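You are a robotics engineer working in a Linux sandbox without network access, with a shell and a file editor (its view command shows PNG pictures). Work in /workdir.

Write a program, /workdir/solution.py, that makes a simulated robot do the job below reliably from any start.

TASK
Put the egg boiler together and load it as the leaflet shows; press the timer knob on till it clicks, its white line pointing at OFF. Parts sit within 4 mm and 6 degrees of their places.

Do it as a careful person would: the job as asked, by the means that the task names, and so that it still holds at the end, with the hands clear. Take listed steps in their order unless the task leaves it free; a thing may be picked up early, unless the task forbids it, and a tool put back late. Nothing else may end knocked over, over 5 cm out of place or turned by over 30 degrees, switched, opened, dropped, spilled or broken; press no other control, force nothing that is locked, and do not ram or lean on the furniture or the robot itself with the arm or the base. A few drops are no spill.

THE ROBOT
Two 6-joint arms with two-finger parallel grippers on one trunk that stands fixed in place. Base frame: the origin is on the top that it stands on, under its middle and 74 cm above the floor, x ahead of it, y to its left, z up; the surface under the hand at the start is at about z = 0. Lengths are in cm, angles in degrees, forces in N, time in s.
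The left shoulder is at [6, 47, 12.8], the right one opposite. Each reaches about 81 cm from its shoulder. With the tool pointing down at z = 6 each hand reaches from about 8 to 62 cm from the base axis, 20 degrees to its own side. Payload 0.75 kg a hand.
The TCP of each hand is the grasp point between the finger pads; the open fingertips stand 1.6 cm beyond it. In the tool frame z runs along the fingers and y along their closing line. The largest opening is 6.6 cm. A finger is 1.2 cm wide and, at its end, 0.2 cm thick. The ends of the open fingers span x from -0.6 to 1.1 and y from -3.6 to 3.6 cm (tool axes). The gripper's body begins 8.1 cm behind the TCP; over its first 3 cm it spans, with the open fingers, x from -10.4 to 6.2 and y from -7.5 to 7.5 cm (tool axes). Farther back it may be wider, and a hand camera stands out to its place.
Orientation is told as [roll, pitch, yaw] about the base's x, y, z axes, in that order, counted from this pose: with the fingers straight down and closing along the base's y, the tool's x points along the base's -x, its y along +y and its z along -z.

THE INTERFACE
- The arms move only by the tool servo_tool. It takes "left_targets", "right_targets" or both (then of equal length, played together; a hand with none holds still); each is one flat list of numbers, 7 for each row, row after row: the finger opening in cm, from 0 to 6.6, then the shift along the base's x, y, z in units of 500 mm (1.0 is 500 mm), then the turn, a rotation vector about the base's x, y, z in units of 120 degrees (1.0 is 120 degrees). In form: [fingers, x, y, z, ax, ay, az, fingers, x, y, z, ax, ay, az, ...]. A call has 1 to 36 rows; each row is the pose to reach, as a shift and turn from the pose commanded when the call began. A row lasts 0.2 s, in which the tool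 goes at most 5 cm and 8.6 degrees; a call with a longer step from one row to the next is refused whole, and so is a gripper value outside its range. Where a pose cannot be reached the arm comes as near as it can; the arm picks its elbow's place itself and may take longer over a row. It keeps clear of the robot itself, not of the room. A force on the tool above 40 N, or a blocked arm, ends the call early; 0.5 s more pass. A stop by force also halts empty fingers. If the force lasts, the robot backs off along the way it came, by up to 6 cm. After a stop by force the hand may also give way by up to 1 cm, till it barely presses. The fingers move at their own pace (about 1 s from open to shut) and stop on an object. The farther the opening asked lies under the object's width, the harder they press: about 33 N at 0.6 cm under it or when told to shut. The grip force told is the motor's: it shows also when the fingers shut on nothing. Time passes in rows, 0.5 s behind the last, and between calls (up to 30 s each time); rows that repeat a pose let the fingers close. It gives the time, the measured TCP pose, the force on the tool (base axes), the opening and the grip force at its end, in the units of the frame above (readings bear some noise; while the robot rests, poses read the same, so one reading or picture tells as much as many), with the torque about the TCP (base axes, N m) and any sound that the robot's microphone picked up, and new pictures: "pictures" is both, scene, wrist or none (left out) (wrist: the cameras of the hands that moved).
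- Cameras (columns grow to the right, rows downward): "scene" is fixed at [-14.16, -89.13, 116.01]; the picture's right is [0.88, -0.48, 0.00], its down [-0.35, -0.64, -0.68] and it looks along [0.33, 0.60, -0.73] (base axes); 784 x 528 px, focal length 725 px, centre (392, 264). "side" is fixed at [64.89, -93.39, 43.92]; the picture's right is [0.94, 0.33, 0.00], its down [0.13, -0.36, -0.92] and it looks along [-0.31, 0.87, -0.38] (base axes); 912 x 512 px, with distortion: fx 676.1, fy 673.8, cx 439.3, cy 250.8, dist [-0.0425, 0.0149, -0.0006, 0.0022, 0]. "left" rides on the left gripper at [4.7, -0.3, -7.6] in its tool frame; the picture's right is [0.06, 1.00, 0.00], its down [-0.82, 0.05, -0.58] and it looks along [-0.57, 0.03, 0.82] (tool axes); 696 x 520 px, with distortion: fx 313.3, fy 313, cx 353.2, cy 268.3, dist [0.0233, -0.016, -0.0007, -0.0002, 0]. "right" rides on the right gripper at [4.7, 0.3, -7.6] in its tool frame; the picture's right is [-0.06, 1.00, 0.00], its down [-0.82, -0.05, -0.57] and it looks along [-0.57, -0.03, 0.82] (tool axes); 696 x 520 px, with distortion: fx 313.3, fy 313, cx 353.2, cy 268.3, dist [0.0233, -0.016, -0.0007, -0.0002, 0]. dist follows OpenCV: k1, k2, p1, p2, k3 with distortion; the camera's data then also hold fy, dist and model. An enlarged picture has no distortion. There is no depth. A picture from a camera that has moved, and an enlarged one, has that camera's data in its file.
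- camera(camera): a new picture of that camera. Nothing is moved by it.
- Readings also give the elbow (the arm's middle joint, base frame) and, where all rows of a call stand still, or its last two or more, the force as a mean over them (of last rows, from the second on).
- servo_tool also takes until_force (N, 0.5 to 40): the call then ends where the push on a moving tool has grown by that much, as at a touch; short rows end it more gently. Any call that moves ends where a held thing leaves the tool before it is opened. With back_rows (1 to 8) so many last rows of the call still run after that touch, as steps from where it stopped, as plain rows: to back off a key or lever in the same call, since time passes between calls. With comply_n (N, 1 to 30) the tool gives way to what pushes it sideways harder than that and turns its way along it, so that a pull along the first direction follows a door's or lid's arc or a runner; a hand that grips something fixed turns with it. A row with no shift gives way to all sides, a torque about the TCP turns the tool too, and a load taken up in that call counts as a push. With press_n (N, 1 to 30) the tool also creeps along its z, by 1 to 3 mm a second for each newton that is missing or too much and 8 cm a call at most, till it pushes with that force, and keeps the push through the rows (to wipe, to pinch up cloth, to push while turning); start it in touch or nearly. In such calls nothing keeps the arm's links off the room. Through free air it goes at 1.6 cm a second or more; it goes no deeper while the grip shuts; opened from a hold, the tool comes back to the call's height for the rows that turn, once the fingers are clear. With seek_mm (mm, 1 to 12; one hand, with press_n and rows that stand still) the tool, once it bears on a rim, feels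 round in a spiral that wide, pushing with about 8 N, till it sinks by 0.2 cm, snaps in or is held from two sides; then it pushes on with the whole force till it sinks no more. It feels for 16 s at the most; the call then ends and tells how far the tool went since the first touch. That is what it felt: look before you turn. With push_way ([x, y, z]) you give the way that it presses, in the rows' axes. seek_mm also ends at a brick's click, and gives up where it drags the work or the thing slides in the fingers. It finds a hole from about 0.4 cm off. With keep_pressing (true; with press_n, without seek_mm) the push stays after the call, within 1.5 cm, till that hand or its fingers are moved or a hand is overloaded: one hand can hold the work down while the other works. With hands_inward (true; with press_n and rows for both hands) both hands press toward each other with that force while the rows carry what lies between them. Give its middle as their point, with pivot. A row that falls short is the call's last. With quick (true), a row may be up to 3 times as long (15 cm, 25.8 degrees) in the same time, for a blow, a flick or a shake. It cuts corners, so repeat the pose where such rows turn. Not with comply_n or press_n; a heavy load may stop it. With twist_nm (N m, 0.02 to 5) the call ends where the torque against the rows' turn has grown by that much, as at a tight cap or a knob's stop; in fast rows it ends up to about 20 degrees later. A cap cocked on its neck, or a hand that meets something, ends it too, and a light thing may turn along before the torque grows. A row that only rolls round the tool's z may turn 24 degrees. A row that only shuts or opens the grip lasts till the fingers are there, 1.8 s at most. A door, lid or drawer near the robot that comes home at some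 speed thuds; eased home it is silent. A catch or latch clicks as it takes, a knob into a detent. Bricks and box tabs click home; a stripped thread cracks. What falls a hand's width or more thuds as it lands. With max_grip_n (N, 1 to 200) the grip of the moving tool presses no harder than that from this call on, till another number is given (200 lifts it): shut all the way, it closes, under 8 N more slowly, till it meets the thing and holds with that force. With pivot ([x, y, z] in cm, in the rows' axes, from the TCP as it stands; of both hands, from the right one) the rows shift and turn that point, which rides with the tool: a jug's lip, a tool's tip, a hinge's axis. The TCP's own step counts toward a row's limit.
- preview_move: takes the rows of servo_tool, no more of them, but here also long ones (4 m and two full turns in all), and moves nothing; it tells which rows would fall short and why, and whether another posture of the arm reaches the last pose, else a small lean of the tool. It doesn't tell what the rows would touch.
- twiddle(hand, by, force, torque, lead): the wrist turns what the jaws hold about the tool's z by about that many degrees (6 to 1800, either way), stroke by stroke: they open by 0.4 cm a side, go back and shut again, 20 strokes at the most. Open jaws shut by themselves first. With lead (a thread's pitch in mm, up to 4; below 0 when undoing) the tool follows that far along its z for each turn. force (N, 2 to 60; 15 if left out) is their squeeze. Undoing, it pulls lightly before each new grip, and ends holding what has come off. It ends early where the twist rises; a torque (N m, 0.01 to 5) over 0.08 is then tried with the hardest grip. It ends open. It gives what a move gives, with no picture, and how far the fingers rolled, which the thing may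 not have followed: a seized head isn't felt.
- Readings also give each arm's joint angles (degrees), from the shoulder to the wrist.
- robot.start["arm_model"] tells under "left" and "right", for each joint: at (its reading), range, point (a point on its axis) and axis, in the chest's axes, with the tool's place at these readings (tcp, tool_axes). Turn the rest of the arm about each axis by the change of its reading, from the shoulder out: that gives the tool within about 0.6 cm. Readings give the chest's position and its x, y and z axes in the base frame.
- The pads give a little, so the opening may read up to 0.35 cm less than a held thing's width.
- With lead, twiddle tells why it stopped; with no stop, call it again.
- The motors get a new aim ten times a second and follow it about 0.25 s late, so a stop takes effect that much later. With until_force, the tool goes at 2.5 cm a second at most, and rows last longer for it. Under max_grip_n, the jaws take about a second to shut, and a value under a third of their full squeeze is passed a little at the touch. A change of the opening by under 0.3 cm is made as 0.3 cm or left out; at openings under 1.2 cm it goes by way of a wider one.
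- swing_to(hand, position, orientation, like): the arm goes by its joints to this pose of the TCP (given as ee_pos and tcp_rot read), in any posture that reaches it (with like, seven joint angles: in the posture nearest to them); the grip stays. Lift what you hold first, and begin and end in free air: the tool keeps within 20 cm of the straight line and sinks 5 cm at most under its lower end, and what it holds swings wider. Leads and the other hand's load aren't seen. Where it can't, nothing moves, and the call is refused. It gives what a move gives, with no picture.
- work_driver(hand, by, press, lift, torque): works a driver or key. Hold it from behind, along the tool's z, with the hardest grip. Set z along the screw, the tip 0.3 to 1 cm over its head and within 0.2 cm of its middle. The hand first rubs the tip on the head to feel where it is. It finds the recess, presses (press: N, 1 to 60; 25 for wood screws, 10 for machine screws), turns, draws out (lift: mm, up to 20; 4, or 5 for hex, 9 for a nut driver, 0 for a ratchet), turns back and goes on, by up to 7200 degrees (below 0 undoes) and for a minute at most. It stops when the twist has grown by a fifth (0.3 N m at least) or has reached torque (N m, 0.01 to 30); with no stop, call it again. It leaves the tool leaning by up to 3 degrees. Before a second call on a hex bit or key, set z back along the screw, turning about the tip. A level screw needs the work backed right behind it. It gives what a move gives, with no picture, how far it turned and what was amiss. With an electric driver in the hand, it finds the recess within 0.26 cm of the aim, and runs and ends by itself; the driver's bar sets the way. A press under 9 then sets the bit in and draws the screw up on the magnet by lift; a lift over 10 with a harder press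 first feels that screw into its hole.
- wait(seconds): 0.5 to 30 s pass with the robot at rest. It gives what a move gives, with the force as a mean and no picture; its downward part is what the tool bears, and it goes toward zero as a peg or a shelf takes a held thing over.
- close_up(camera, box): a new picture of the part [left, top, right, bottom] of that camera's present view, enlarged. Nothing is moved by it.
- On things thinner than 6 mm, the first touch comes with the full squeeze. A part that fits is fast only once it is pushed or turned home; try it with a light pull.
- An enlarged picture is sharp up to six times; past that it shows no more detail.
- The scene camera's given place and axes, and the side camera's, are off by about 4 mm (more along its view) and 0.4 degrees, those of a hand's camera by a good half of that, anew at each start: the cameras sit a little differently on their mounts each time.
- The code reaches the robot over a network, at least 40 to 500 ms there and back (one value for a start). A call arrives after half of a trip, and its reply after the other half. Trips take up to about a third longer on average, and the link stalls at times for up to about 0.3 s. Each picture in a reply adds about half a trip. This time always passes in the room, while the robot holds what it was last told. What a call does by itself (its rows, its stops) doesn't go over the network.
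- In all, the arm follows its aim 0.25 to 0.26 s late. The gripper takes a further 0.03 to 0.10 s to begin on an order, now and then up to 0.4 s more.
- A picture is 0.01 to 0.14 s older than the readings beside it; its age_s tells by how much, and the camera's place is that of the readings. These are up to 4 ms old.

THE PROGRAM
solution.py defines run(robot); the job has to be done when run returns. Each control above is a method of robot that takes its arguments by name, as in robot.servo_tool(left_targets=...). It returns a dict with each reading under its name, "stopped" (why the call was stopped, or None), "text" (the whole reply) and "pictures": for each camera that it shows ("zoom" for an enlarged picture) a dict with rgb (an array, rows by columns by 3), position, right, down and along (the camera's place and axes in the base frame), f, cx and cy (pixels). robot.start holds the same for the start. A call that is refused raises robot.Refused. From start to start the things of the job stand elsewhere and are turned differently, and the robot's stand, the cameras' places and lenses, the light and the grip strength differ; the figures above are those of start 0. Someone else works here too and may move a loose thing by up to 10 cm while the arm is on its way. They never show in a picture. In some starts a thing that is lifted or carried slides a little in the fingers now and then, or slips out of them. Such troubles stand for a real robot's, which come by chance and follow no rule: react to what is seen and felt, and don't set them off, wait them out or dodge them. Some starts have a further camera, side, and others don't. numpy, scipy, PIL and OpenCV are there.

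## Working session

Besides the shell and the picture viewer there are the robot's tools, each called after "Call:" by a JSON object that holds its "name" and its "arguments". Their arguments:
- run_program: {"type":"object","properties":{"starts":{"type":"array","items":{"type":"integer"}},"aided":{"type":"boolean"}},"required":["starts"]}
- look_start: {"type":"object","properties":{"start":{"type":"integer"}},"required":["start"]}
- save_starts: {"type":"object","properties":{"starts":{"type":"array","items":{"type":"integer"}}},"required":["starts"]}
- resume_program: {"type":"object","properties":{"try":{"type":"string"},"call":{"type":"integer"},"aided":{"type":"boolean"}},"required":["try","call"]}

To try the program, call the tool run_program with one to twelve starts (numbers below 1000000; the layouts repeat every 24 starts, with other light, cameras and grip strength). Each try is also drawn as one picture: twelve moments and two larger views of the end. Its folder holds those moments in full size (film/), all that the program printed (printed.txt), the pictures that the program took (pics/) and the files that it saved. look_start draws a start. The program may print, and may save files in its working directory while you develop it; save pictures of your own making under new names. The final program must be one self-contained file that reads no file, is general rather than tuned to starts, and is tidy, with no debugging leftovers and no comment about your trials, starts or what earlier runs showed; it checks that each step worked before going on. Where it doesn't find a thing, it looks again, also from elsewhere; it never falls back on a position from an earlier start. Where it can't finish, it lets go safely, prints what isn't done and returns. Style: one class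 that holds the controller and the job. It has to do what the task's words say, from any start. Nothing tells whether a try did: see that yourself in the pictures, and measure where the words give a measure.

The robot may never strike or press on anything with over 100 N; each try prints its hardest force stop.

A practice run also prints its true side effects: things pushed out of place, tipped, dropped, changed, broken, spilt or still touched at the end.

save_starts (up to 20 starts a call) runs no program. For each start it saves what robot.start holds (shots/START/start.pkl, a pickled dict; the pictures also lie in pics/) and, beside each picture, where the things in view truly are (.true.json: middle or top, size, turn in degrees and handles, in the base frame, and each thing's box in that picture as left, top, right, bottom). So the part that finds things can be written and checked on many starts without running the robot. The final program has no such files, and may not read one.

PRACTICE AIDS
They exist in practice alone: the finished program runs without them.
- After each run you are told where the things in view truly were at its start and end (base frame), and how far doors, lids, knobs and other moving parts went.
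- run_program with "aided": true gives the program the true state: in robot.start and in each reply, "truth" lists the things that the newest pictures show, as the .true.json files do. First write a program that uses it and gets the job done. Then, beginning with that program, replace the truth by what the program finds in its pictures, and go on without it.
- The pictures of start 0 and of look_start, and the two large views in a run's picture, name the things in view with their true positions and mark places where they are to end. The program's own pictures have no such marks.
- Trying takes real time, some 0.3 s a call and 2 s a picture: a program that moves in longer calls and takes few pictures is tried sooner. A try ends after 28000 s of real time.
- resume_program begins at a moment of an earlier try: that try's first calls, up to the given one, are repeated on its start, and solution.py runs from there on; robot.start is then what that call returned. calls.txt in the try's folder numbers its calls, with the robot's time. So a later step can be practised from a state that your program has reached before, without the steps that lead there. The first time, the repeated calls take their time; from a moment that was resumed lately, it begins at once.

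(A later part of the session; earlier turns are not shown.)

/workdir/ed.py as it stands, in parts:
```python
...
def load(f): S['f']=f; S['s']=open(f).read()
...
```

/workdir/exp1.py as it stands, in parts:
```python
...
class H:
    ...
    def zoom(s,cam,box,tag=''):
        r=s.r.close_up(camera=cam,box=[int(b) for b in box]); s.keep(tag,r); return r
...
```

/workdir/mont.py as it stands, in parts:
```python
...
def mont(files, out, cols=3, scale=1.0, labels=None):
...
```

Call:
{"name": "run_program", "arguments": {"starts": [144,145,146,147,148,149,150,151,152,153,154,155], "aided": false}}

```text
start 144: the program ran to its end; ended at 906 s after 475 calls; force stops 0; side effects: none; picture: runs/038_start144/film.png
truly, at the start (base frame, cm): egg boiler base middle [37.0, 0.0, 3.9], turned -90.0 degrees; water dish middle [26.2, -39.7, 1.6], turned 11.0 degrees; red egg rack middle [29.3, 19.5, 3.4], turned -90.0 degrees; white egg middle [19.3, 47.0, 2.1], turned -174.0 degrees; white egg middle [31.9, 40.4, 4.3], turned -90.0 degrees; white egg middle [17.3, 30.6, 2.2], turned 89.0 degrees; white egg middle [31.9, 33.6, 4.3], turned -90.0 degrees; steam ring middle [50.9, 42.9, 4.0], turned -137.0 degrees; white cup rack middle [27.4, -19.5, 3.1], turned -90.0 degrees; poaching cup middle [43.5, 21.0, 2.2], turned -90.0 degrees; poaching cup middle [45.2, 13.2, 2.2], turned 102.0 degrees; boiler lid middle [50.6, -36.0, 5.0], turned 55.0 degrees; timer knob middle [40.7, -12.2, 1.7], turned -37.0 degrees; red napkin middle [30.8, -57.2, 2.1], its own corners [[31.3, -55.2, 0.1], [40.4, -59.6, 0.2], [37.1, -49.0, 0.1], [20.7, -53.4, 0.1]], 33% lying open; green drying board middle [35.7, -27.7, 0.4], turned -90.0 degrees; green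 drying board middle [37.5, 28.0, 1.2], turned -90.0 degrees
truly, at the end (base frame, cm): egg boiler base middle [36.9, 0.0, 3.9], turned -90.0 degrees; water dish middle [39.6, 0.1, 4.8], turned 90.0 degrees; red egg rack middle [39.5, 0.0, 9.6], turned -90.0 degrees; white egg middle [36.4, -3.1, 9.2], turned 87.0 degrees; white egg middle [36.4, 3.1, 9.2], turned -127.0 degrees; white egg middle [42.6, -3.1, 9.2], turned 165.0 degrees; white egg middle [42.6, 3.1, 9.1], turned -120.0 degrees; steam ring middle [39.5, 0.1, 10.4], turned -177.0 degrees; white cup rack middle [39.4, 0.0, 15.3], turned -90.0 degrees; poaching cup middle [39.5, 4.2, 13.6], turned -138.0 degrees; poaching cup middle [39.4, -4.1, 13.6], turned 81.0 degrees; boiler lid middle [39.6, 0.1, 17.2], turned 97.0 degrees; timer knob middle [28.7, 0.1, 3.9], turned -92.0 degrees; red napkin middle [30.8, -57.2, 2.1], its own corners [[31.3, -55.2, 0.1], [40.4, -59.6, 0.2], [37.1, -49.0, 0.1], [20.7, -53.4, 0.1]], 33% lying open; green drying board middle [37.5, 28.0, 1.2], turned -90.0 degrees; green drying board middle [35.7, -27.7, 0.4], turned -90.0 degrees
The egg boiler is put together and loaded.

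start 145: the program ran to its end; ended at 1345 s after 659 calls; force stops 2, the hardest at 49 N; side effects: none; picture: runs/038_start145/film.png
truly, at the start (base frame, cm): egg boiler base middle [37.0, 0.0, 3.9], turned -90.0 degrees; water dish middle [27.8, -35.3, 1.6], turned 160.0 degrees; red egg rack middle [30.6, 19.9, 3.4], turned -94.0 degrees; white egg middle [18.9, 42.4, 2.9], turned -30.0 degrees; white egg middle [31.9, 40.4, 4.3], turned -90.0 degrees; white egg middle [17.6, 16.5, 2.9], turned -104.0 degrees; white egg middle [31.9, 33.6, 4.3], turned -90.0 degrees; steam ring middle [51.5, 41.7, 4.0], turned -95.0 degrees; white cup rack middle [29.3, -19.8, 3.1], turned -90.0 degrees; poaching cup middle [43.5, 21.0, 2.2], turned -90.0 degrees; poaching cup middle [50.0, 15.5, 2.2], turned -90.0 degrees; boiler lid middle [51.2, -31.7, 5.0], turned 97.0 degrees; timer knob middle [51.3, 3.4, 0.9], turned 2.0 degrees; red napkin middle [30.8, -57.2, 2.1], its own corners [[31.3, -55.2, 0.1], [40.4, -59.6, 0.2], [37.1, -49.0, 0.1], [20.7, -53.4, 0.1]], 33% lying open; green drying board middle [37.5, 28.0, 1.2], turned -90.0 degrees; green drying board middle [37.5, -28.0, 0.4], turned -90.0 degrees
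truly, at the end (base frame, cm): egg boiler base middle [37.0, -2.0, 3.9], turned -95.0 degrees; water dish middle [39.6, -2.2, 4.8], turned 125.0 degrees; red egg rack middle [39.5, -2.1, 9.6], turned -95.0 degrees; white egg middle [16.2, 38.7, 2.2], turned -44.0 degrees; white egg middle [36.8, 1.0, 9.0], turned -168.0 degrees; white egg middle [42.3, -5.5, 9.1], turned -125.0 degrees; white egg middle [36.1, -4.9, 9.1], turned -5.0 degrees; steam ring middle [48.1, 39.1, 3.9], turned -89.0 degrees; white cup rack middle [29.3, -19.8, 3.1], turned -90.0 degrees; poaching cup middle [42.8, 16.4, 2.2], turned -81.0 degrees; poaching cup middle [50.1, 12.0, 2.2], turned -81.0 degrees; boiler lid middle [51.2, -31.7, 5.0], turned 97.0 degrees; timer knob middle [28.8, -1.2, 3.9], turned -96.0 degrees; red napkin middle [30.8, -57.2, 2.1], its own corners [[31.3, -55.2, 0.1], [40.4, -59.6, 0.2], [37.1, -49.0, 0.1], [20.7, -53.4, 0.1]], 33% lying open; green drying board middle [37.5, -28.0, 0.4], turned -90.0 degrees; green drying board middle [35.7, 22.3, 1.2], turned -81.0 degrees
Trying again: the knob is not where it was.
Trying again: the boiler is not where it was.
Trying again: the left arm was stopped: stopped in row 5 (left hand): the force on the tool passed its limit at 49 N (the readings are from after the stop); the commanded pose is now the measured one.
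Trying again: the fingers missed the egg 1.
Trying again: the egg 1 cannot be brought to its place.
Trying again: the egg 1 cannot be brought to its place.
Trying again: the egg 1 cannot be brought to its place.
Trying again: the egg 1 cannot be brought to its place.
Trying again: the egg 1 cannot be brought to its place.
Stopping: the egg 1 could not be seated.
Not in place: egg 1, egg 4, ring, cup rack, cup 1, cup 2, lid.

start 146: the program ran to its end; ended at 834 s after 512 calls; force stops 0; side effects: none; picture: runs/038_start146/film.png
truly, at the start (base frame, cm): egg boiler base middle [38.2, -0.1, 3.9], turned -86.0 degrees; water dish middle [25.1, -37.8, 1.6], turned -94.0 degrees; red egg rack middle [29.3, 19.5, 3.4], turned -90.0 degrees; white egg middle [16.5, 28.8, 2.2], turned 78.0 degrees; white egg middle [31.9, 40.4, 4.3], turned -90.0 degrees; white egg middle [17.8, 22.6, 2.9], turned -64.0 degrees; white egg middle [31.9, 33.6, 4.3], turned -90.0 degrees; steam ring middle [52.6, 35.2, 4.2], turned -91.0 degrees; white cup rack middle [28.3, -19.8, 3.1], turned -94.0 degrees; poaching cup middle [43.5, 21.0, 2.2], turned -90.0 degrees; poaching cup middle [50.0, 15.5, 2.2], turned -90.0 degrees; boiler lid middle [49.8, -37.5, 5.0], turned 176.0 degrees; timer knob middle [39.0, -21.9, 1.7], turned -44.0 degrees; green drying board middle [37.5, 28.0, 1.2], turned -90.0 degrees; green drying board middle [35.8, -28.6, 0.4], turned -94.0 degrees; egg boiler leaflet middle [67.5, 0.6, 13.3], turned -91.0 degrees
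truly, at the end (base frame, cm): egg boiler base middle [38.2, -0.1, 3.9], turned -86.0 degrees; water dish middle [40.7, 0.1, 4.8], turned -10.0 degrees; red egg rack middle [40.6, 0.1, 9.6], turned -86.0 degrees; white egg middle [43.9, -2.8, 9.2], turned 158.0 degrees; white egg middle [37.3, 2.9, 9.1], turned -116.0 degrees; white egg middle [37.7, -3.2, 9.1], turned 94.0 degrees; white egg middle [43.5, 3.4, 9.2], turned -109.0 degrees; steam ring middle [40.7, 0.0, 10.4], turned -158.0 degrees; white cup rack middle [40.7, 0.0, 15.3], turned -85.0 degrees; poaching cup middle [40.4, 4.1, 13.6], turned -106.0 degrees; poaching cup middle [41.0, -4.1, 13.6], turned -115.0 degrees; boiler lid middle [40.9, 0.0, 17.2], turned -162.0 degrees; timer knob middle [30.0, -0.7, 3.9], turned -86.0 degrees; red napkin middle [30.8, -57.1, 2.1], its own corners [[31.3, -55.2, 0.1], [40.4, -59.5, 0.2], [37.2, -49.0, 0.1], [20.7, -53.4, 0.1]], 33% lying open; green drying board middle [35.8, -28.6, 0.4], turned -94.0 degrees; green drying board middle [37.5, 28.0, 1.2], turned -90.0 degrees
The egg boiler is put together and loaded.

start 147: the program ran to its end; ended at 768 s after 499 calls; force stops 0; side effects: none; picture: runs/038_start147/film.png
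truly, at the start (base frame, cm): egg boiler base middle [37.0, 0.0, 3.9], turned -90.0 degrees; water dish middle [25.4, -40.3, 1.6], turned 2.0 degrees; red egg rack middle [28.5, 19.3, 3.4], turned -92.0 degrees; white egg middle [16.8, 35.2, 2.2], turned -90.0 degrees; white egg middle [31.8, 40.1, 4.3], turned -92.0 degrees; white egg middle [24.8, 33.5, 4.3], turned -92.0 degrees; white egg middle [31.6, 33.3, 4.3], turned -92.0 degrees; steam ring middle [48.9, 39.0, 4.1], turned 15.0 degrees; white cup rack middle [27.5, -20.4, 3.1], turned -88.0 degrees; poaching cup middle [42.8, 20.3, 2.2], turned -92.0 degrees; poaching cup middle [49.1, 14.6, 2.2], turned -92.0 degrees; boiler lid middle [43.8, -35.5, 5.0], turned -88.0 degrees; timer knob middle [39.1, -17.7, 1.7], turned 68.0 degrees; green drying board middle [37.0, 27.5, 1.2], turned -92.0 degrees; green drying board middle [36.0, -28.3, 0.4], turned -88.0 degrees; egg boiler leaflet middle [66.5, 5.2, 13.3], turned -90.0 degrees
truly, at the end (base frame, cm): egg boiler base middle [37.0, 0.0, 3.9], turned -90.0 degrees; water dish middle [39.6, 0.0, 4.8], turned 96.0 degrees; red egg rack middle [39.5, 0.1, 9.6], turned -89.0 degrees; white egg middle [42.6, -2.9, 9.2], turned -170.0 degrees; white egg middle [36.3, 3.2, 9.2], turned -121.0 degrees; white egg middle [42.5, 3.3, 9.2], turned -163.0 degrees; white egg middle [36.4, -3.0, 9.1], turned 121.0 degrees; steam ring middle [39.4, -0.1, 10.4], turned -13.0 degrees; white cup rack middle [39.4, 0.0, 15.3], turned -89.0 degrees; poaching cup middle [39.4, 4.2, 13.6], turned -133.0 degrees; poaching cup middle [39.4, -4.0, 13.6], turned -121.0 degrees; boiler lid middle [39.3, -0.1, 17.2], turned -9.0 degrees; timer knob middle [28.7, 0.0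, 3.9], turned -90.0 degrees; red napkin middle [30.8, -57.2, 2.1], its own corners [[31.3, -55.2, 0.1], [40.4, -59.6, 0.2], [37.1, -49.0, 0.1], [20.7, -53.4, 0.1]], 33% lying open; green drying board middle [36.9, 27.6, 1.2], turned -92.0 degrees; green drying board middle [36.0, -28.3, 0.4], turned -88.0 degrees
Trying again: the right arm was stopped: stopped in row 5 (right hand): the held thing left the tool; the commanded pose is now the measured one.
The egg boiler is put together and loaded.

start 148: the program ran to its end; ended at 726 s after 474 calls; force stops 0; side effects: none; picture: runs/038_start148/film.png
truly, at the start (base frame, cm): egg boiler base middle [35.1, -0.9, 3.9], turned -89.0 degrees; water dish middle [25.1, -38.0, 1.6], turned -13.0 degrees; red egg rack middle [28.9, 19.0, 3.4], turned -91.0 degrees; white egg middle [25.0, 40.0, 4.3], turned -91.0 degrees; white egg middle [31.8, 39.9, 4.3], turned -91.0 degrees; white egg middle [16.3, 33.8, 2.3], turned -22.0 degrees; white egg middle [31.7, 33.1, 4.3], turned -91.0 degrees; steam ring middle [50.4, 37.9, 4.1], turned -18.0 degrees; white cup rack middle [28.8, -19.8, 3.1], turned -89.0 degrees; poaching cup middle [43.1, 20.3, 2.2], turned -91.0 degrees; poaching cup middle [49.5, 14.7, 2.2], turned -91.0 degrees; boiler lid middle [52.5, -38.9, 4.8], turned -174.0 degrees; timer knob middle [52.3, -17.9, 1.7], turned -176.0 degrees; green drying board middle [37.2, 27.4, 1.2], turned -91.0 degrees; green drying board middle [37.0, -27.9, 0.4], turned -89.0 degrees; egg boiler leaflet middle [66.7, -4.5, 13.3], turned -88.0 degrees
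truly, at the end (base frame, cm): egg boiler base middle [35.1, -0.9, 3.9], turned -90.0 degrees; water dish middle [37.7, -0.8, 4.8], turned -3.0 degrees; red egg rack middle [37.7, -0.8, 9.6], turned -90.0 degrees; white egg middle [34.6, 2.3, 9.2], turned -72.0 degrees; white egg middle [40.8, 2.3, 9.2], turned -171.0 degrees; white egg middle [40.8, -3.9, 9.1], turned 150.0 degrees; white egg middle [34.6, -3.9, 9.2], turned 157.0 degrees; steam ring middle [37.7, -0.9, 10.4], turned -50.0 degrees; white cup rack middle [37.7, -0.8, 15.3], turned -89.0 degrees; poaching cup middle [37.5, 3.3, 13.6], turned -121.0 degrees; poaching cup middle [37.6, -4.9, 13.6], turned -121.0 degrees; boiler lid middle [37.7, -1.1, 17.2], turned -113.0 degrees; timer knob middle [26.9, -1.0, 3.9], turned -89.0 degrees; red napkin middle [30.8, -57.2, 2.1], its own corners [[31.3, -55.2, 0.1], [40.4, -59.6, 0.2], [37.1, -49.0, 0.1], [20.7, -53.4, 0.1]], 33% lying open; green drying board middle [37.2, 27.4, 1.2], turned -91.0 degrees; green drying board middle [37.0, -27.9, 0.4], turned -89.0 degrees
The egg boiler is put together and loaded.

start 149: the program ran to its end; ended at 866 s after 470 calls; force stops 0; side effects: none; picture: runs/038_start149/film.png
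truly, at the start (base frame, cm): egg boiler base middle [36.4, -0.1, 3.9], turned -93.0 degrees; water dish middle [25.8, -38.4, 1.6], turned -88.0 degrees; red egg rack middle [29.3, 19.5, 3.4], turned -90.0 degrees; white egg middle [16.1, 37.1, 2.2], turned -89.0 degrees; white egg middle [31.9, 40.4, 4.3], turned -90.0 degrees; white egg middle [16.5, 29.7, 2.9], turned 33.0 degrees; white egg middle [31.9, 33.6, 4.3], turned -90.0 degrees; steam ring middle [50.4, 41.3, 4.0], turned -142.0 degrees; white cup rack middle [26.8, -20.2, 3.1], turned -88.0 degrees; poaching cup middle [43.5, 21.0, 2.2], turned -90.0 degrees; poaching cup middle [50.0, 15.5, 2.2], turned -90.0 degrees; boiler lid middle [50.5, -42.3, 4.7], turned 118.0 degrees; timer knob middle [37.6, -17.1, 1.7], turned -13.0 degrees; green drying board middle [37.5, 28.0, 1.2], turned -90.0 degrees; green drying board middle [35.4, -28.0, 0.4], turned -88.0 degrees; egg boiler leaflet middle [66.1, 4.6, 13.3], turned -92.0 degrees
truly, at the end (base frame, cm): egg boiler base middle [36.3, 0.0, 3.9], turned -93.0 degrees; water dish middle [38.9, -0.1, 4.8], turned -101.0 degrees; red egg rack middle [38.9, -0.3, 9.6], turned -92.0 degrees; white egg middle [41.9, -3.5, 9.2], turned 54.0 degrees; white egg middle [35.8, 3.0, 9.2], turned -154.0 degrees; white egg middle [42.1, 2.7, 9.2], turned 9.0 degrees; white egg middle [35.7, -3.3, 9.2], turned -170.0 degrees; steam ring middle [38.8, -0.2, 10.4], turned 175.0 degrees; white cup rack middle [38.6, -0.2, 15.3], turned -94.0 degrees; poaching cup middle [39.0, 3.9, 13.6], turned -113.0 degrees; poaching cup middle [38.5, -4.2, 13.6], turned -133.0 degrees; boiler lid middle [38.8, -0.2, 17.2], turned 173.0 degrees; timer knob middle [28.1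, 0.5, 3.9], turned -93.0 degrees; red napkin middle [30.8, -57.2, 2.1], its own corners [[31.3, -55.2, 0.1], [40.4, -59.6, 0.2], [37.1, -49.0, 0.1], [20.7, -53.4, 0.1]], 33% lying open; green drying board middle [35.4, -28.0, 0.4], turned -88.0 degrees; green drying board middle [37.5, 28.0, 1.2], turned -90.0 degrees
The egg boiler is put together and loaded.

start 150: the program ran to its end; ended at 777 s after 437 calls; force stops 0; side effects: none; picture: runs/038_start150/film.png
truly, at the start (base frame, cm): egg boiler base middle [39.2, 4.6, 3.9], turned -87.0 degrees; water dish middle [26.6, -32.4, 1.6], turned -90.0 degrees; red egg rack middle [29.3, 24.5, 3.4], turned -90.0 degrees; white egg middle [17.2, 34.3, 2.2], turned 55.0 degrees; white egg middle [31.9, 45.4, 4.3], turned -90.0 degrees; white egg middle [17.3, 24.5, 2.9], turned -172.0 degrees; white egg middle [31.9, 38.6, 4.3], turned -90.0 degrees; steam ring middle [52.2, 46.9, 3.9], turned -63.0 degrees; white cup rack middle [28.5, -14.3, 3.1], turned -90.0 degrees; poaching cup middle [41.9, 26.5, 2.2], turned 114.0 degrees; poaching cup middle [50.0, 20.5, 2.2], turned -90.0 degrees; boiler lid middle [52.2, -35.6, 4.8], turned 52.0 degrees; timer knob middle [47.0, -15.4, 1.7], turned 105.0 degrees; green drying board middle [37.5, 33.0, 1.2], turned -90.0 degrees; green drying board middle [36.6, -22.5, 0.4], turned -90.0 degrees; egg boiler leaflet middle [65.6, 10.4, 13.3], turned -91.0 degrees
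truly, at the end (base frame, cm): egg boiler base middle [39.2, 4.7, 3.9], turned -87.0 degrees; water dish middle [41.7, 4.8, 4.8], turned -47.0 degrees; red egg rack middle [41.8, 4.8, 9.6], turned -87.0 degrees; white egg middle [45.0, 1.9, 9.2], turned 109.0 degrees; white egg middle [38.5, 7.7, 9.2], turned -126.0 degrees; white egg middle [38.8, 1.5, 9.2], turned -111.0 degrees; white egg middle [44.7, 8.1, 9.2], turned -127.0 degrees; steam ring middle [41.7, 4.8, 10.4], turned -89.0 degrees; white cup rack middle [41.6, 4.8, 15.3], turned -88.0 degrees; poaching cup middle [41.5, 9.0, 13.6], turned 79.0 degrees; poaching cup middle [41.8, 0.7, 13.6], turned -125.0 degrees; boiler lid middle [41.8, 4.7, 17.2], turned 125.0 degrees; timer knob middle [31.0, 4.2, 3.9], turned -85.0 degrees; red napkin middle [30.8, -52.1, 2.1], its own corners [[31.3, -50.2, 0.1], [40.4, -54.5, 0.2], [37.2, -44.0, 0.1], [20.7, -48.4, 0.1]], 33% lying open; green drying board middle [37.5, 33.0, 1.2], turned -90.0 degrees; green drying board middle [36.6, -22.5, 0.4], turned -90.0 degrees
The egg boiler is put together and loaded.

start 151: the program ran to its end; ended at 955 s after 556 calls; force stops 0; side effects: none; picture: runs/038_start151/film.png
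truly, at the start (base frame, cm): egg boiler base middle [40.3, 5.0, 3.9], turned -87.0 degrees; water dish middle [27.4, -31.3, 1.6], turned 17.0 degrees; red egg rack middle [29.3, 24.5, 3.4], turned -90.0 degrees; white egg middle [25.1, 45.4, 4.3], turned -90.0 degrees; white egg middle [31.9, 45.4, 4.3], turned -90.0 degrees; white egg middle [25.1, 38.6, 4.3], turned -90.0 degrees; white egg middle [31.9, 38.6, 4.3], turned -90.0 degrees; steam ring middle [55.2, 41.6, 4.1], turned 35.0 degrees; white cup rack middle [27.1, -14.7, 3.1], turned -88.0 degrees; poaching cup middle [43.5, 26.0, 2.2], turned -90.0 degrees; poaching cup middle [50.4, 22.9, 2.2], turned 92.0 degrees; boiler lid middle [43.2, -30.0, 5.0], turned -88.0 degrees; timer knob middle [40.0, -9.5, 1.7], turned -63.0 degrees; red napkin middle [30.8, -52.2, 2.1], its own corners [[31.3, -50.2, 0.1], [40.4, -54.6, 0.2], [37.1, -44.0, 0.1], [20.7, -48.4, 0.1]], 33% lying open; green drying board middle [35.5, -22.7, 0.4], turned -88.0 degrees; green drying board middle [37.5, 33.0, 1.2], turned -90.0 degrees
truly, at the end (base frame, cm): egg boiler base middle [40.3, 5.0, 3.9], turned -87.0 degrees; water dish middle [42.9, 5.1, 4.8], turned 58.0 degrees; red egg rack middle [42.7, 5.1, 9.6], turned -86.0 degrees; white egg middle [39.4, 7.9, 9.2], turned 115.0 degrees; white egg middle [45.6, 8.4, 9.1], turned -146.0 degrees; white egg middle [39.8, 1.8, 9.2], turned -28.0 degrees; white egg middle [46.0, 2.2, 9.1], turned -176.0 degrees; steam ring middle [42.9, 5.1, 10.4], turned 29.0 degrees; white cup rack middle [42.9, 5.2, 15.3], turned -87.0 degrees; poaching cup middle [42.6, 9.3, 13.6], turned -115.0 degrees; poaching cup middle [43.1, 1.2, 13.6], turned 55.0 degrees; boiler lid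 middle [43.0, 5.2, 17.2], turned -27.0 degrees; timer knob middle [32.1, 4.5, 3.9], turned -87.0 degrees; red napkin middle [30.8, -52.2, 2.1], its own corners [[31.3, -50.2, 0.1], [40.4, -54.6, 0.2], [37.1, -44.0, 0.1], [20.7, -48.4, 0.1]], 33% lying open; green drying board middle [37.5, 33.0, 1.2], turned -90.0 degrees; green drying board middle [35.5, -22.7, 0.4], turned -88.0 degrees
The egg boiler is put together and loaded.

start 152: the program ran to its end; ended at 990 s after 489 calls; force stops 0; side effects: none; picture: runs/038_start152/film.png
truly, at the start (base frame, cm): egg boiler base middle [39.7, -1.3, 3.9], turned -89.0 degrees; water dish middle [24.8, -37.5, 1.6], turned 67.0 degrees; red egg rack middle [29.3, 18.3, 3.4], turned -91.0 degrees; white egg middle [18.0, 38.8, 2.1], turned -88.0 degrees; white egg middle [32.1, 39.2, 4.3], turned -91.0 degrees; white egg middle [22.3, 29.7, 3.7], turned 23.0 degrees; white egg middle [32.0, 32.4, 4.3], turned -91.0 degrees; steam ring middle [50.3, 41.6, 4.0], turned -22.0 degrees; white cup rack middle [29.3, -19.8, 3.1], turned -90.0 degrees; poaching cup middle [43.5, 19.7, 2.2], turned -91.0 degrees; poaching cup middle [50.0, 14.1, 2.2], turned -91.0 degrees; boiler lid middle [45.0, -35.5, 5.0], turned -90.0 degrees; timer knob middle [49.2, -17.3, 1.7], turned 77.0 degrees; green drying board middle [37.6, 26.7, 1.2], turned -91.0 degrees; green drying board middle [37.5, -28.0, 0.4], turned -90.0 degrees; egg boiler leaflet middle [67.3, -1.0, 13.3], turned -89.0 degrees
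truly, at the end (base frame, cm): egg boiler base middle [39.6, -1.4, 3.9], turned -88.0 degrees; water dish middle [42.2, -1.3, 4.8], turned 49.0 degrees; red egg rack middle [42.3, -1.2, 9.6], turned -89.0 degrees; white egg middle [45.5, -4.3, 9.1], turned -179.0 degrees; white egg middle [39.1, 1.8, 9.2], turned -129.0 degrees; white egg middle [45.3, 1.9, 9.1], turned 151.0 degrees; white egg middle [39.3, -4.4, 9.2], turned 170.0 degrees; steam ring middle [42.2, -1.3, 10.4], turned -58.0 degrees; white cup rack middle [42.2, -1.5, 15.3], turned -89.0 degrees; poaching cup middle [42.2, 2.6, 13.6], turned -112.0 degrees; poaching cup middle [42.3, -5.5, 13.6], turned -100.0 degrees; boiler lid middle [42.3, -1.3, 17.2], turned -67.0 degrees; timer knob middle [31.4, -1.6, 3.9], turned -87.0 degrees; red napkin middle [30.8, -57.1, 2.1], its own corners [[31.3, -55.2, 0.1], [40.4, -59.5, 0.2], [37.2, -49.0, 0.1], [20.7, -53.4, 0.1]], 33% lying open; green drying board middle [37.6, 26.7, 1.2], turned -90.0 degrees; green drying board middle [37.5, -28.0, 0.4], turned -90.0 degrees
The egg boiler is put together and loaded.

start 153: the program ran to its end; ended at 936 s after 598 calls; force stops 0; side effects: none; picture: runs/038_start153/film.png
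truly, at the start (base frame, cm): egg boiler base middle [37.4, -5.0, 3.9], turned -93.0 degrees; water dish middle [25.4, -43.0, 1.6], turned -88.0 degrees; red egg rack middle [29.3, 14.5, 3.4], turned -90.0 degrees; white egg middle [16.7, 32.4, 2.9], turned 3.0 degrees; white egg middle [33.2, 43.8, 2.2], turned 172.0 degrees; white egg middle [25.1, 28.6, 4.3], turned -90.0 degrees; white egg middle [31.9, 28.6, 4.3], turned -90.0 degrees; steam ring middle [49.9, 29.8, 4.2], turned 3.0 degrees; white cup rack middle [26.6, -24.8, 3.1], turned -88.0 degrees; poaching cup middle [40.9, 10.5, 2.2], turned 91.0 degrees; poaching cup middle [50.0, 10.5, 2.2], turned -90.0 degrees; boiler lid middle [44.9, -37.9, 5.0], turned 173.0 degrees; timer knob middle [40.0, -22.2, 1.7], turned -4.0 degrees; green drying board middle [37.5, 23.0, 1.2], turned -90.0 degrees; green drying board middle [35.0, -32.7, 0.4], turned -88.0 degrees; egg boiler leaflet middle [66.9, -7.2, 13.3], turned -88.0 degrees
truly, at the end (base frame, cm): egg boiler base middle [37.4, -5.0, 3.9], turned -93.0 degrees; water dish middle [40.0, -5.1, 4.8], turned -51.0 degrees; red egg rack middle [40.0, -5.3, 9.6], turned -93.0 degrees; white egg middle [37.0, -2.0, 9.1], turned -153.0 degrees; white egg middle [42.9, -8.5, 9.2], turned -17.0 degrees; white egg middle [43.2, -2.3, 9.2], turned -104.0 degrees; white egg middle [36.7, -8.2, 9.2], turned 132.0 degrees; steam ring middle [39.8, -5.1, 10.4], turned -51.0 degrees; white cup rack middle [39.9, -5.0, 15.3], turned -94.0 degrees; poaching cup middle [39.6, -9.0, 13.6], turned -7.0 degrees; poaching cup middle [40.2, -0.9, 13.6], turned -112.0 degrees; boiler lid middle [39.8, -5.2, 17.2], turned -150.0 degrees; timer knob middle [29.1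, -4.5, 3.9], turned -93.0 degrees; green drying board middle [35.0, -32.7, 0.4], turned -88.0 degrees; red napkin middle [30.8, -62.1, 2.1], its own corners [[31.3, -60.2, 0.1], [40.4, -64.5, 0.2], [37.2, -54.0, 0.1], [20.7, -58.4, 0.1]], 33% lying open; green drying board middle [37.5, 23.0, 1.2], turned -90.0 degrees
Trying again: the knob is not seen in the fingers.
Trying again: the knob is not seen in the fingers.
The egg boiler is put together and loaded.

start 154: the program ran to its end; ended at 978 s after 490 calls; force stops 0; side effects: none; picture: runs/038_start154/film.png
truly, at the start (base frame, cm): egg boiler base middle [38.9, -1.9, 3.9], turned -91.0 degrees; water dish middle [26.5, -38.5, 1.6], turned -90.0 degrees; red egg rack middle [29.1, 19.6, 3.4], turned -91.0 degrees; white egg middle [18.8, 44.6, 2.0], turned -110.0 degrees; white egg middle [34.2, 48.4, 2.2], turned -154.0 degrees; white egg middle [25.1, 33.7, 4.3], turned -91.0 degrees; white egg middle [31.9, 33.6, 4.3], turned -91.0 degrees; steam ring middle [50.9, 43.7, 3.9], turned 77.0 degrees; white cup rack middle [28.4, -20.3, 3.1], turned -90.0 degrees; poaching cup middle [43.3, 20.9, 2.2], turned -91.0 degrees; poaching cup middle [49.8, 15.3, 2.2], turned -91.0 degrees; boiler lid middle [53.6, -34.9, 5.0], turned 100.0 degrees; timer knob middle [39.9, -15.5, 1.7], turned -107.0 degrees; green drying board middle [37.4, 28.0, 1.2], turned -91.0 degrees; red napkin middle [30.8, -57.2, 2.1], its own corners [[31.3, -55.2, 0.1], [40.4, -59.6, 0.2], [37.1, -49.0, 0.1], [20.7, -53.4, 0.1]], 33% lying open; green drying board middle [36.6, -28.5, 0.4], turned -90.0 degrees
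truly, at the end (base frame, cm): egg boiler base middle [38.9, -1.9, 3.9], turned -91.0 degrees; water dish middle [41.4, -1.9, 4.8], turned -111.0 degrees; red egg rack middle [41.5, -2.1, 9.6], turned -94.0 degrees; white egg middle [44.4, -5.4, 9.2], turned 151.0 degrees; white egg middle [38.2, -5.0, 9.2], turned 176.0 degrees; white egg middle [38.6, 1.2, 9.2], turned -111.0 degrees; white egg middle [44.8, 0.8, 9.2], turned 17.0 degrees; steam ring middle [41.4, -2.0, 10.4], turned 36.0 degrees; white cup rack middle [41.4, -2.1, 15.3], turned -91.0 degrees; poaching cup middle [41.4, 2.0, 13.6], turned -121.0 degrees; poaching cup middle [41.3, -6.1, 13.6], turned -102.0 degrees; boiler lid middle [41.4, -2.0, 17.2], turned 142.0 degrees; timer knob middle [30.6, -1.8, 3.9], turned -94.0 degrees; red napkin middle [30.8, -57.2, 2.1], its own corners [[31.3, -55.2, 0.1], [40.4, -59.6, 0.2], [37.1, -49.0, 0.1], [20.7, -53.4, 0.1]], 33% lying open; green drying board middle [37.4, 28.0, 1.2], turned -91.0 degrees; green drying board middle [36.6, -28.5, 0.4], turned -90.0 degrees
Trying again: the egg 3 is not seen in the fingers.
Trying again: the egg 4 cannot be brought to its place.
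The egg boiler is put together and loaded.

start 155: the program ran to its end; ended at 931 s after 538 calls; force stops 0; side effects: none; picture: runs/038_start155/film.png
truly, at the start (base frame, cm): egg boiler base middle [37.0, 0.0, 3.9], turned -90.0 degrees; water dish middle [29.2, -34.6, 1.6], turned 110.0 degrees; red egg rack middle [29.2, 19.6, 3.4], turned -89.0 degrees; white egg middle [24.6, 40.4, 4.3], turned -89.0 degrees; white egg middle [32.1, 50.0, 2.2], turned 4.0 degrees; white egg middle [18.6, 32.3, 2.9], turned -134.0 degrees; white egg middle [31.5, 33.7, 4.3], turned -89.0 degrees; steam ring middle [51.5, 39.9, 4.0], turned -102.0 degrees; white cup rack middle [26.8, -17.8, 3.1], turned 5.0 degrees; poaching cup middle [43.3, 21.4, 2.2], turned -89.0 degrees; poaching cup middle [46.2, 13.9, 2.2], turned -95.0 degrees; boiler lid middle [52.4, -41.5, 4.8], turned -31.0 degrees; timer knob middle [49.4, -21.7, 1.7], turned 111.0 degrees; red napkin middle [30.8, -57.2, 2.1], its own corners [[31.3, -55.2, 0.1], [40.4, -59.6, 0.2], [37.1, -49.0, 0.1], [20.7, -53.4, 0.1]], 33% lying open; green drying board middle [37.5, -28.0, 0.4], turned -90.0 degrees; green drying board middle [37.2, 28.2, 1.2], turned -89.0 degrees
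truly, at the end (base frame, cm): egg boiler base middle [36.9, 0.0, 3.9], turned -90.0 degrees; water dish middle [39.4, -0.1, 4.8], turned -170.0 degrees; red egg rack middle [39.4, 0.1, 9.6], turned -89.0 degrees; white egg middle [36.2, 3.2, 9.2], turned -124.0 degrees; white egg middle [42.5, -2.9, 9.2], turned 161.0 degrees; white egg middle [42.4, 3.3, 9.2], turned -152.0 degrees; white egg middle [36.3, -3.0, 9.2], turned 99.0 degrees; steam ring middle [39.5, 0.1, 10.4], turned -122.0 degrees; white cup rack middle [39.6, 0.1, 15.3], turned 91.0 degrees; poaching cup middle [39.5, 4.2, 13.6], turned -138.0 degrees; poaching cup middle [39.7, -4.1, 13.6], turned -115.0 degrees; boiler lid middle [39.6, 0.0, 17.2], turned 18.0 degrees; timer knob middle [28.6, -0.1, 3.9], turned -89.0 degrees; red napkin middle [30.8, -57.2, 2.1], its own corners [[31.3, -55.2, 0.1], [40.4, -59.6, 0.2], [37.1, -49.0, 0.1], [20.7, -53.4, 0.1]], 33% lying open; green drying board middle [37.2, 28.2, 1.2], turned -89.0 degrees; green drying board middle [37.5, -28.0, 0.4], turned -90.0 degrees
Trying again: the egg 2 is not seen in the fingers.
Trying again: the egg 2 cannot be brought to its place.
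The egg boiler is put together and loaded.
```

```bash
cd /workdir && cat meas.py && cat > e038.txt <<'E'
144 36.9 0.0 -90 39.6 0.1 39.5 0.0 -90 36.4 -3.1 36.4 3.1 42.6 -3.1 42.6 3.1 39.5 0.1 39.4 0.0 -90 39.5 4.2 39.4 -4.1 39.6 0.1 28.7 0.1 -92
146 38.2 -0.1 -86 40.7 0.1 40.6 0.1 -86 43.9 -2.8 37.3 2.9 37.7 -3.2 43.5 3.4 40.7 0.0 40.7 0.0 -85 40.4 4.1 41.0 -4.1 40.9 0.0 30.0 -0.7 -86
147 37.0 0.0 -90 39.6 0.0 39.5 0.1 -89 42.6 -2.9 36.3 3.2 42.5 3.3 36.4 -3.0 39.4 -0.1 39.4 0.0 -89 39.4 4.2 39.4 -4.0 39.3 -0.1 28.7 0.0 -90
148 35.1 -0.9 -90 37.7 -0.8 37.7 -0.8 -90 34.6 2.3 40.8 2.3 40.8 -3.9 34.6 -3.9 37.7 -0.9 37.7 -0.8 -89 37.5 3.3 37.6 -4.9 37.7 -1.1 26.9 -1.0 -89
149 36.3 0.0 -93 38.9 -0.1 38.9 -0.3 -92 41.9 -3.5 35.8 3.0 42.1 2.7 35.7 -3.3 38.8 -0.2 38.6 -0.2 -94 39.0 3.9 38.5 -4.2 38.8 -0.2 28.1 0.5 -93
150 39.2 4.7 -87 41.7 4.8 41.8 4.8 -87 45.0 1.9 38.5 7.7 38.8 1.5 44.7 8.1 41.7 4.8 41.6 4.8 -88 41.5 9.0 41.8 0.7 41.8 4.7 31.0 4.2 -85
151 40.3 5.0 -87 42.9 5.1 42.7 5.1 -86 39.4 7.9 45.6 8.4 39.8 1.8 46.0 2.2 42.9 5.1 42.9 5.2 -87 42.6 9.3 43.1 1.2 43.0 5.2 32.1 4.5 -87
152 39.6 -1.4 -88 42.2 -1.3 42.3 -1.2 -89 45.5 -4.3 39.1 1.8 45.3 1.9 39.3 -4.4 42.2 -1.3 42.2 -1.5 -89 42.2 2.6 42.3 -5.5 42.3 -1.3 31.4 -1.6 -87
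153 37.4 -5.0 -93 40.0 -5.1 40.0 -5.3 -93 37.0 -2.0 42.9 -8.5 43.2 -2.3 36.7 -8.2 39.8 -5.1 39.9 -5.0 -94 39.6 -9.0 40.2 -0.9 39.8 -5.2 29.1 -4.5 -93
154 38.9 -1.9 -91 41.4 -1.9 41.5 -2.1 -94 44.4 -5.4 38.2 -5.0 38.6 1.2 44.8 0.8 41.4 -2.0 41.4 -2.1 -91 41.4 2.0 41.3 -6.1 41.4 -2.0 30.6 -1.8 -94
155 36.9 0.0 -90 39.4 -0.1 39.4 0.1 -89 36.2 3.2 42.5 -2.9 42.4 3.3 36.3 -3.0 39.5 0.1 39.6 0.1 91 39.5 4.2 39.7 -4.1 39.6 0.0 28.6 -0.1 -89
E
python meas.py e038.txt; ls runs/038_start145; ls runs/038_start145/pics | wc -l; grep -nE "stopped|force" runs/038_start145/calls.txt | grep -v until | head; head -5 runs/038_start145/calls.txt | cut -c1-250
```

```text
"""offsets (mm) from pasted end poses: start base(x y yaw) dish rack(x y yaw) 4 eggs ring cuprack(x y yaw) 2 cups lid knob(x y yaw)"""
import sys, numpy as np
for line in open(sys.argv[1]):
    v=list(map(float,line.split()))
    if not v: continue
    s=int(v.pop(0)); take=lambda n:[v.pop(0) for _ in range(n)]
    bx,by,byaw=take(3); a=np.radians(byaw-90); R=np.array([[np.cos(a),-np.sin(a)],[np.sin(a),np.cos(a)]]); o=np.array([bx,by])-R@[2.5,0]
    def off(p,c): return 10*min(np.linalg.norm(R.T@(np.array(p)-o)-k) for k in np.array(c,float))
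    def yaw(y,p): return (y-byaw+p/2)%p-p/2
    E=[(3.1,3.1),(3.1,-3.1),(-3.1,3.1),(-3.1,-3.1)]; C=[(0,4.1),(0,-4.1)]; Z=[(0,0)]
    r=dict(dish=off(take(2),Z),rack=off(take(2),Z)); t=[yaw(take(1)[0],90)]
    r['egg']=max(off(take(2),E) for _ in range(4)); r['ring']=off(take(2),Z); r['cuprack']=off(take(2),Z); t.append(yaw(take(1)[0],180))
    r['cup']=max(off(take(2),C) for _ in range(2)); r['lid']=off(take(2),Z); r['knob']=off(take(2),[(10.83,0)]); t.append(yaw(take(1)[0],360))
    assert not v
    print(s,' '.join('%s %.1f'%k for k in r.items()),'| turn rack/cuprack/knob',t)
144 dish 2.2 rack 1.0 egg 1.0 ring 1.4 cuprack 0.0 cup 1.4 lid 2.2 knob 1.6 | turn rack/cuprack/knob [0.0, 0.0, -2.0]
146 dish 0.3 rack 1.0 egg 1.2 ring 0.7 cuprack 0.7 cup 0.9 lid 2.2 knob 1.1 | turn rack/cuprack/knob [0.0, 1.0, 0.0]
147 dish 1.0 rack 1.0 egg 2.2 ring 1.4 cuprack 1.0 cup 1.4 lid 2.2 knob 0.3 | turn rack/cuprack/knob [1.0, 1.0, 0.0]
148 dish 1.4 rack 1.4 egg 1.4 ring 1.0 cuprack 1.4 cup 1.4 lid 2.2 knob 1.6 | turn rack/cuprack/knob [0.0, 1.0, 1.0]
149 dish 1.1 rack 2.0 egg 2.9 ring 0.7 cuprack 2.1 cup 0.9 lid 0.7 knob 1.3 | turn rack/cuprack/knob [1.0, -1.0, 0.0]
150 dish 0.3 rack 1.1 egg 0.9 ring 0.3 cuprack 1.0 cup 1.2 lid 1.7 knob 1.3 | turn rack/cuprack/knob [0.0, -1.0, 2.0]
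151 dish 1.1 rack 1.0 egg 2.1 ring 1.1 cuprack 1.2 cup 1.9 lid 2.1 knob 1.3 | turn rack/cuprack/knob [1.0, 0.0, 0.0]
152 dish 1.0 rack 2.3 egg 2.4 ring 1.0 cuprack 2.1 cup 3.1 lid 2.0 knob 1.5 | turn rack/cuprack/knob [-1.0, -1.0, 1.0]
153 dish 1.1 rack 2.0 egg 1.5 ring 1.0 cuprack 1.3 cup 2.4 lid 1.2 knob 0.7 | turn rack/cuprack/knob [0.0, -1.0, 0.0]
154 dish 0.4 rack 1.9 egg 3.9 ring 0.6 cuprack 1.6 cup 1.7 lid 0.6 knob 0.5 | turn rack/cuprack/knob [-3.0, 0.0, -3.0]
155 dish 1.0 rack 1.0 egg 2.2 ring 1.4 cuprack 2.2 cup 3.0 lid 2.0 knob 1.0 | turn rack/cuprack/knob [1.0, 1.0, 1.0]
calls.txt
film
film.png
pics
printed.txt
solution.py
528
1 2.6 s servo_tool
2 5.0 s servo_tool
3 8.7 s servo_tool
4 9.0 s close_up
5 9.5 s close_up
```

View /workdir/runs/038_start145/film.png

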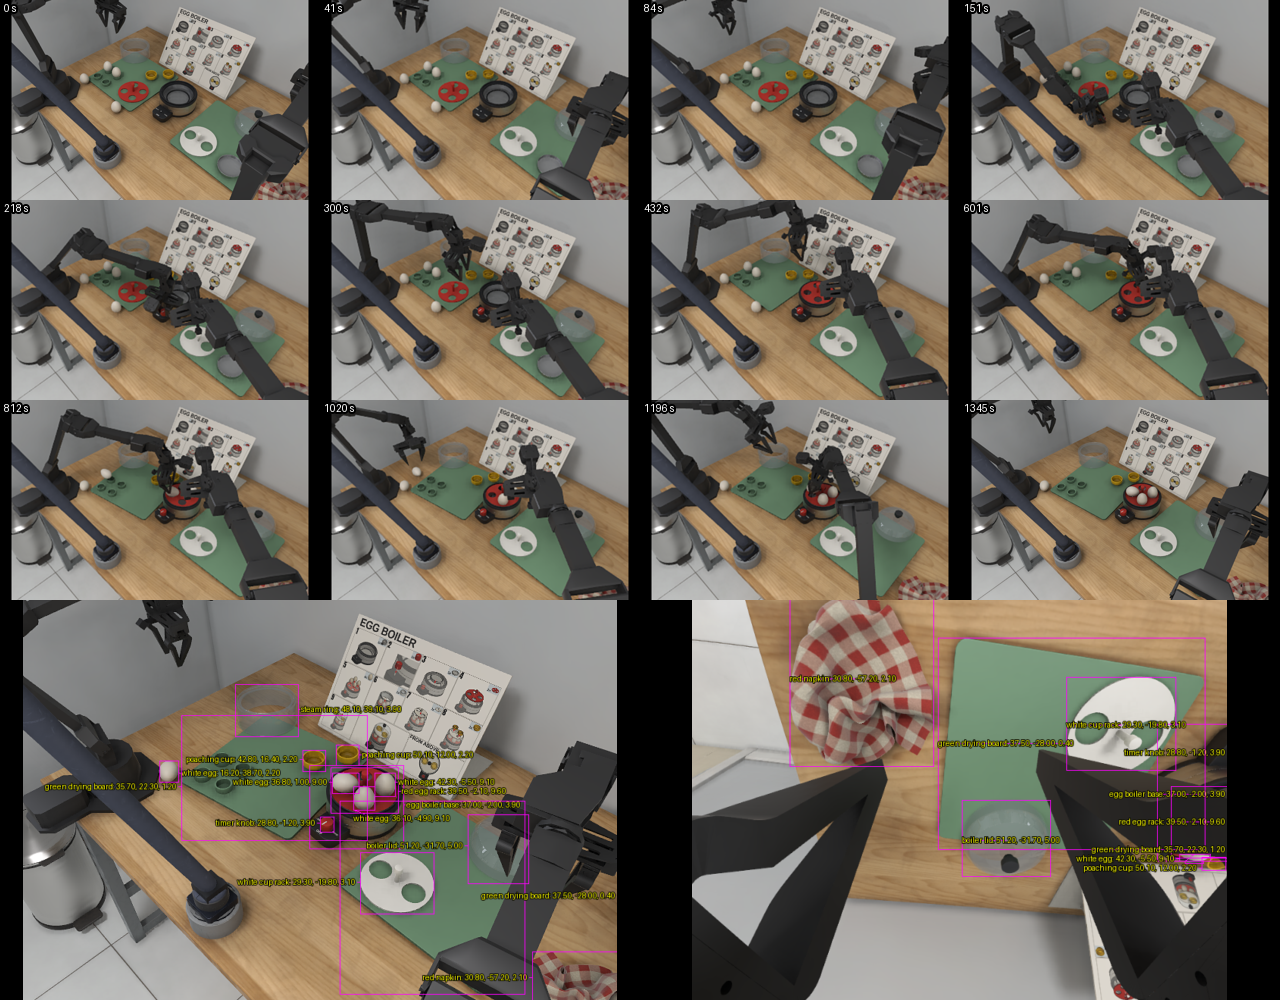

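```bash
cd /workdir && d=runs/038_start145 && awk '$2>425 && $2<830' $d/calls.txt | awk '{printf "%s:%s%s ", $1,$2,($4=="close_up"?"z":"")}'; echo; ls $d/pics | sed -n '1,12p'; ls $d/pics | tail -4; ls $d/film; cat mont.py
```

```text
227:425.4z 228:427.8 229:430.0 230:432.5 231:432.8z 232:433.7z 233:446.5 234:446.8z 235:449.3 236:450.6 237:450.9z 238:453.3 239:454.5 240:455.8 241:457.0 242:458.3 243:460.9 244:462.9 245:463.3z 246:471.4 247:471.7z 248:472.6z 249:475.8 250:476.1z 251:477.0z 252:479.4 253:481.3 254:481.6z 255:482.5z 256:485.1 257:485.5z 258:486.4z 259:488.3 260:490.1 261:490.4z 262:491.4z 263:494.3 264:494.6z 265:495.6z 266:497.4 267:498.6 268:499.9 269:501.1 270:502.3 271:504.2 272:504.5z 273:505.3z 274:507.9 275:508.2z 276:509.2z 277:511.6 278:512.8 279:514.7 280:515.0z 281:515.9z 282:517.7 283:519.6 284:521.7 285:523.9 286:525.8 287:528.4 288:528.8z 289:529.8z 290:532.7 291:533.0z 292:535.5 293:535.9z 294:538.4 295:539.7 296:540.9 297:543.1 298:545.2 299:545.5z 300:547.3 301:547.6z 302:548.4z 303:550.9 304:551.2z 305:551.9z 306:554.2 307:555.4 308:557.3 309:557.6z 310:558.3z 311:560.0 312:561.9 313:564.1 314:566.5 315:566.9z 316:568.0z 317:600.5 318:600.9z 319:603.4 320:604.7 321:605.9 322:606.2z 323:608.6 324:609.8 325:611.1 326:612.3 327:613.5 328:616.2 329:618.2 330:618.6z 331:621.2 332:621.5z 333:622.5z 334:625.5 335:625.8z 336:626.6z 337:628.4 338:629.7 339:631.5 340:631.9z 341:632.7z 342:634.5 343:635.8 344:637.0 345:638.2 346:640.3 347:642.6 348:644.5 349:647.1 350:647.5z 351:648.5z 352:659.8 353:660.1z 354:662.6 355:662.9z 356:665.2 357:667.9 358:670.0 359:670.3z 360:678.7 361:679.0z 362:680.2z 363:683.1 364:691.4 365:694.1 366:695.3 367:697.2 368:699.4 369:702.3 370:702.6z 371:704.9z 372:709.1 373:709.5z 374:710.7z 375:715.6 376:715.9z 377:718.4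 378:718.8z 379:720.8 380:722.3 381:724.5 382:727.4 383:727.7z 384:729.8z 385:733.9 386:734.2z 387:735.2z 388:768.9 389:769.2z 390:771.7 391:772.1z 392:774.4 393:775.6 394:778.7 395:780.7 396:781.0z 397:788.5 398:788.8z 399:789.7z 400:792.3 401:792.6z 402:793.4z 403:795.8 404:797.0 405:798.3 406:800.1 407:800.5z 408:801.3z 409:803.1 410:804.3 411:805.6 412:806.8 413:809.3 414:811.5 415:814.2 416:814.5z 417:815.7z 418:821.0 419:826.6 420:827.0z 421:829.3 
000_left.json
000_left.png
000_right.json
000_right.png
000_scene.json
000_scene.png
000_side.json
000_side.png
005_zoom.json
005_zoom.png
006_zoom.json
006_zoom.png
702_zoom.json
702_zoom.png
711_zoom.json
711_zoom.png
00_0s.png
01_41s.png
02_84s.png
03_151s.png
04_218s.png
05_300s.png
06_432s.png
07_601s.png
08_812s.png
09_1020s.png
10_1196s.png
11_1345s.png
import sys, cv2, numpy as np
def mont(files, out, cols=3, scale=1.0, labels=None):
    ims=[]
    for i,f in enumerate(files):
        im=cv2.imread(f) if isinstance(f,str) else f
        if im is None: im=np.zeros((100,100,3),np.uint8)
        im=cv2.resize(im,None,fx=scale,fy=scale,interpolation=cv2.INTER_AREA if scale<1 else cv2.INTER_CUBIC)
        t=labels[i] if labels else (f[-28:] if isinstance(f,str) else str(i))
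        cv2.putText(im,t,(4,16),0,0.5,(0,255,255),1)
        ims.append(im)
    h=max(i.shape[0] for i in ims); w=max(i.shape[1] for i in ims)
    rows=(len(ims)+cols-1)//cols
    M=np.zeros((rows*h,cols*w,3),np.uint8)
    for k,im in enumerate(ims):
        M[(k//cols)*h:(k//cols)*h+im.shape[0],(k%cols)*w:(k%cols)*w+im.shape[1]]=im
    cv2.imwrite(out,M)
if __name__=='__main__':
    mont(sys.argv[4:],sys.argv[1],int(sys.argv[2]),float(sys.argv[3]))
```

```bash
cd /workdir && cat > zs.py <<'E'
# zs.py dir lo hi cols scale : montage of the zooms taken in calls lo..hi
import sys,glob,os,json
from mont import mont
d=sys.argv[1]; lo,hi=int(sys.argv[2]),int(sys.argv[3])
calls=[l.split() for l in open(d+'/calls.txt')]; z=[(int(c[0]),c[1]) for c in calls if c[3]=='close_up']
fs=sorted(glob.glob(d+'/pics/*zoom.png'),key=lambda p:int(os.path.basename(p).split('_')[0]))
sel=[(f,'%d %ss %s'%(c,t,[round(x) for x in json.load(open(f[:-3]+'json'))['position']])) for f,(c,t) in zip(fs,z) if lo<=c<=hi]
print(len(fs),len(z)); mont([f for f,_ in sel],'view/a.png',int(sys.argv[4]),float(sys.argv[5]),[l for _,l in sel])
E
python zs.py runs/038_start145 350 391 4 .62
```

```text
260 260
```

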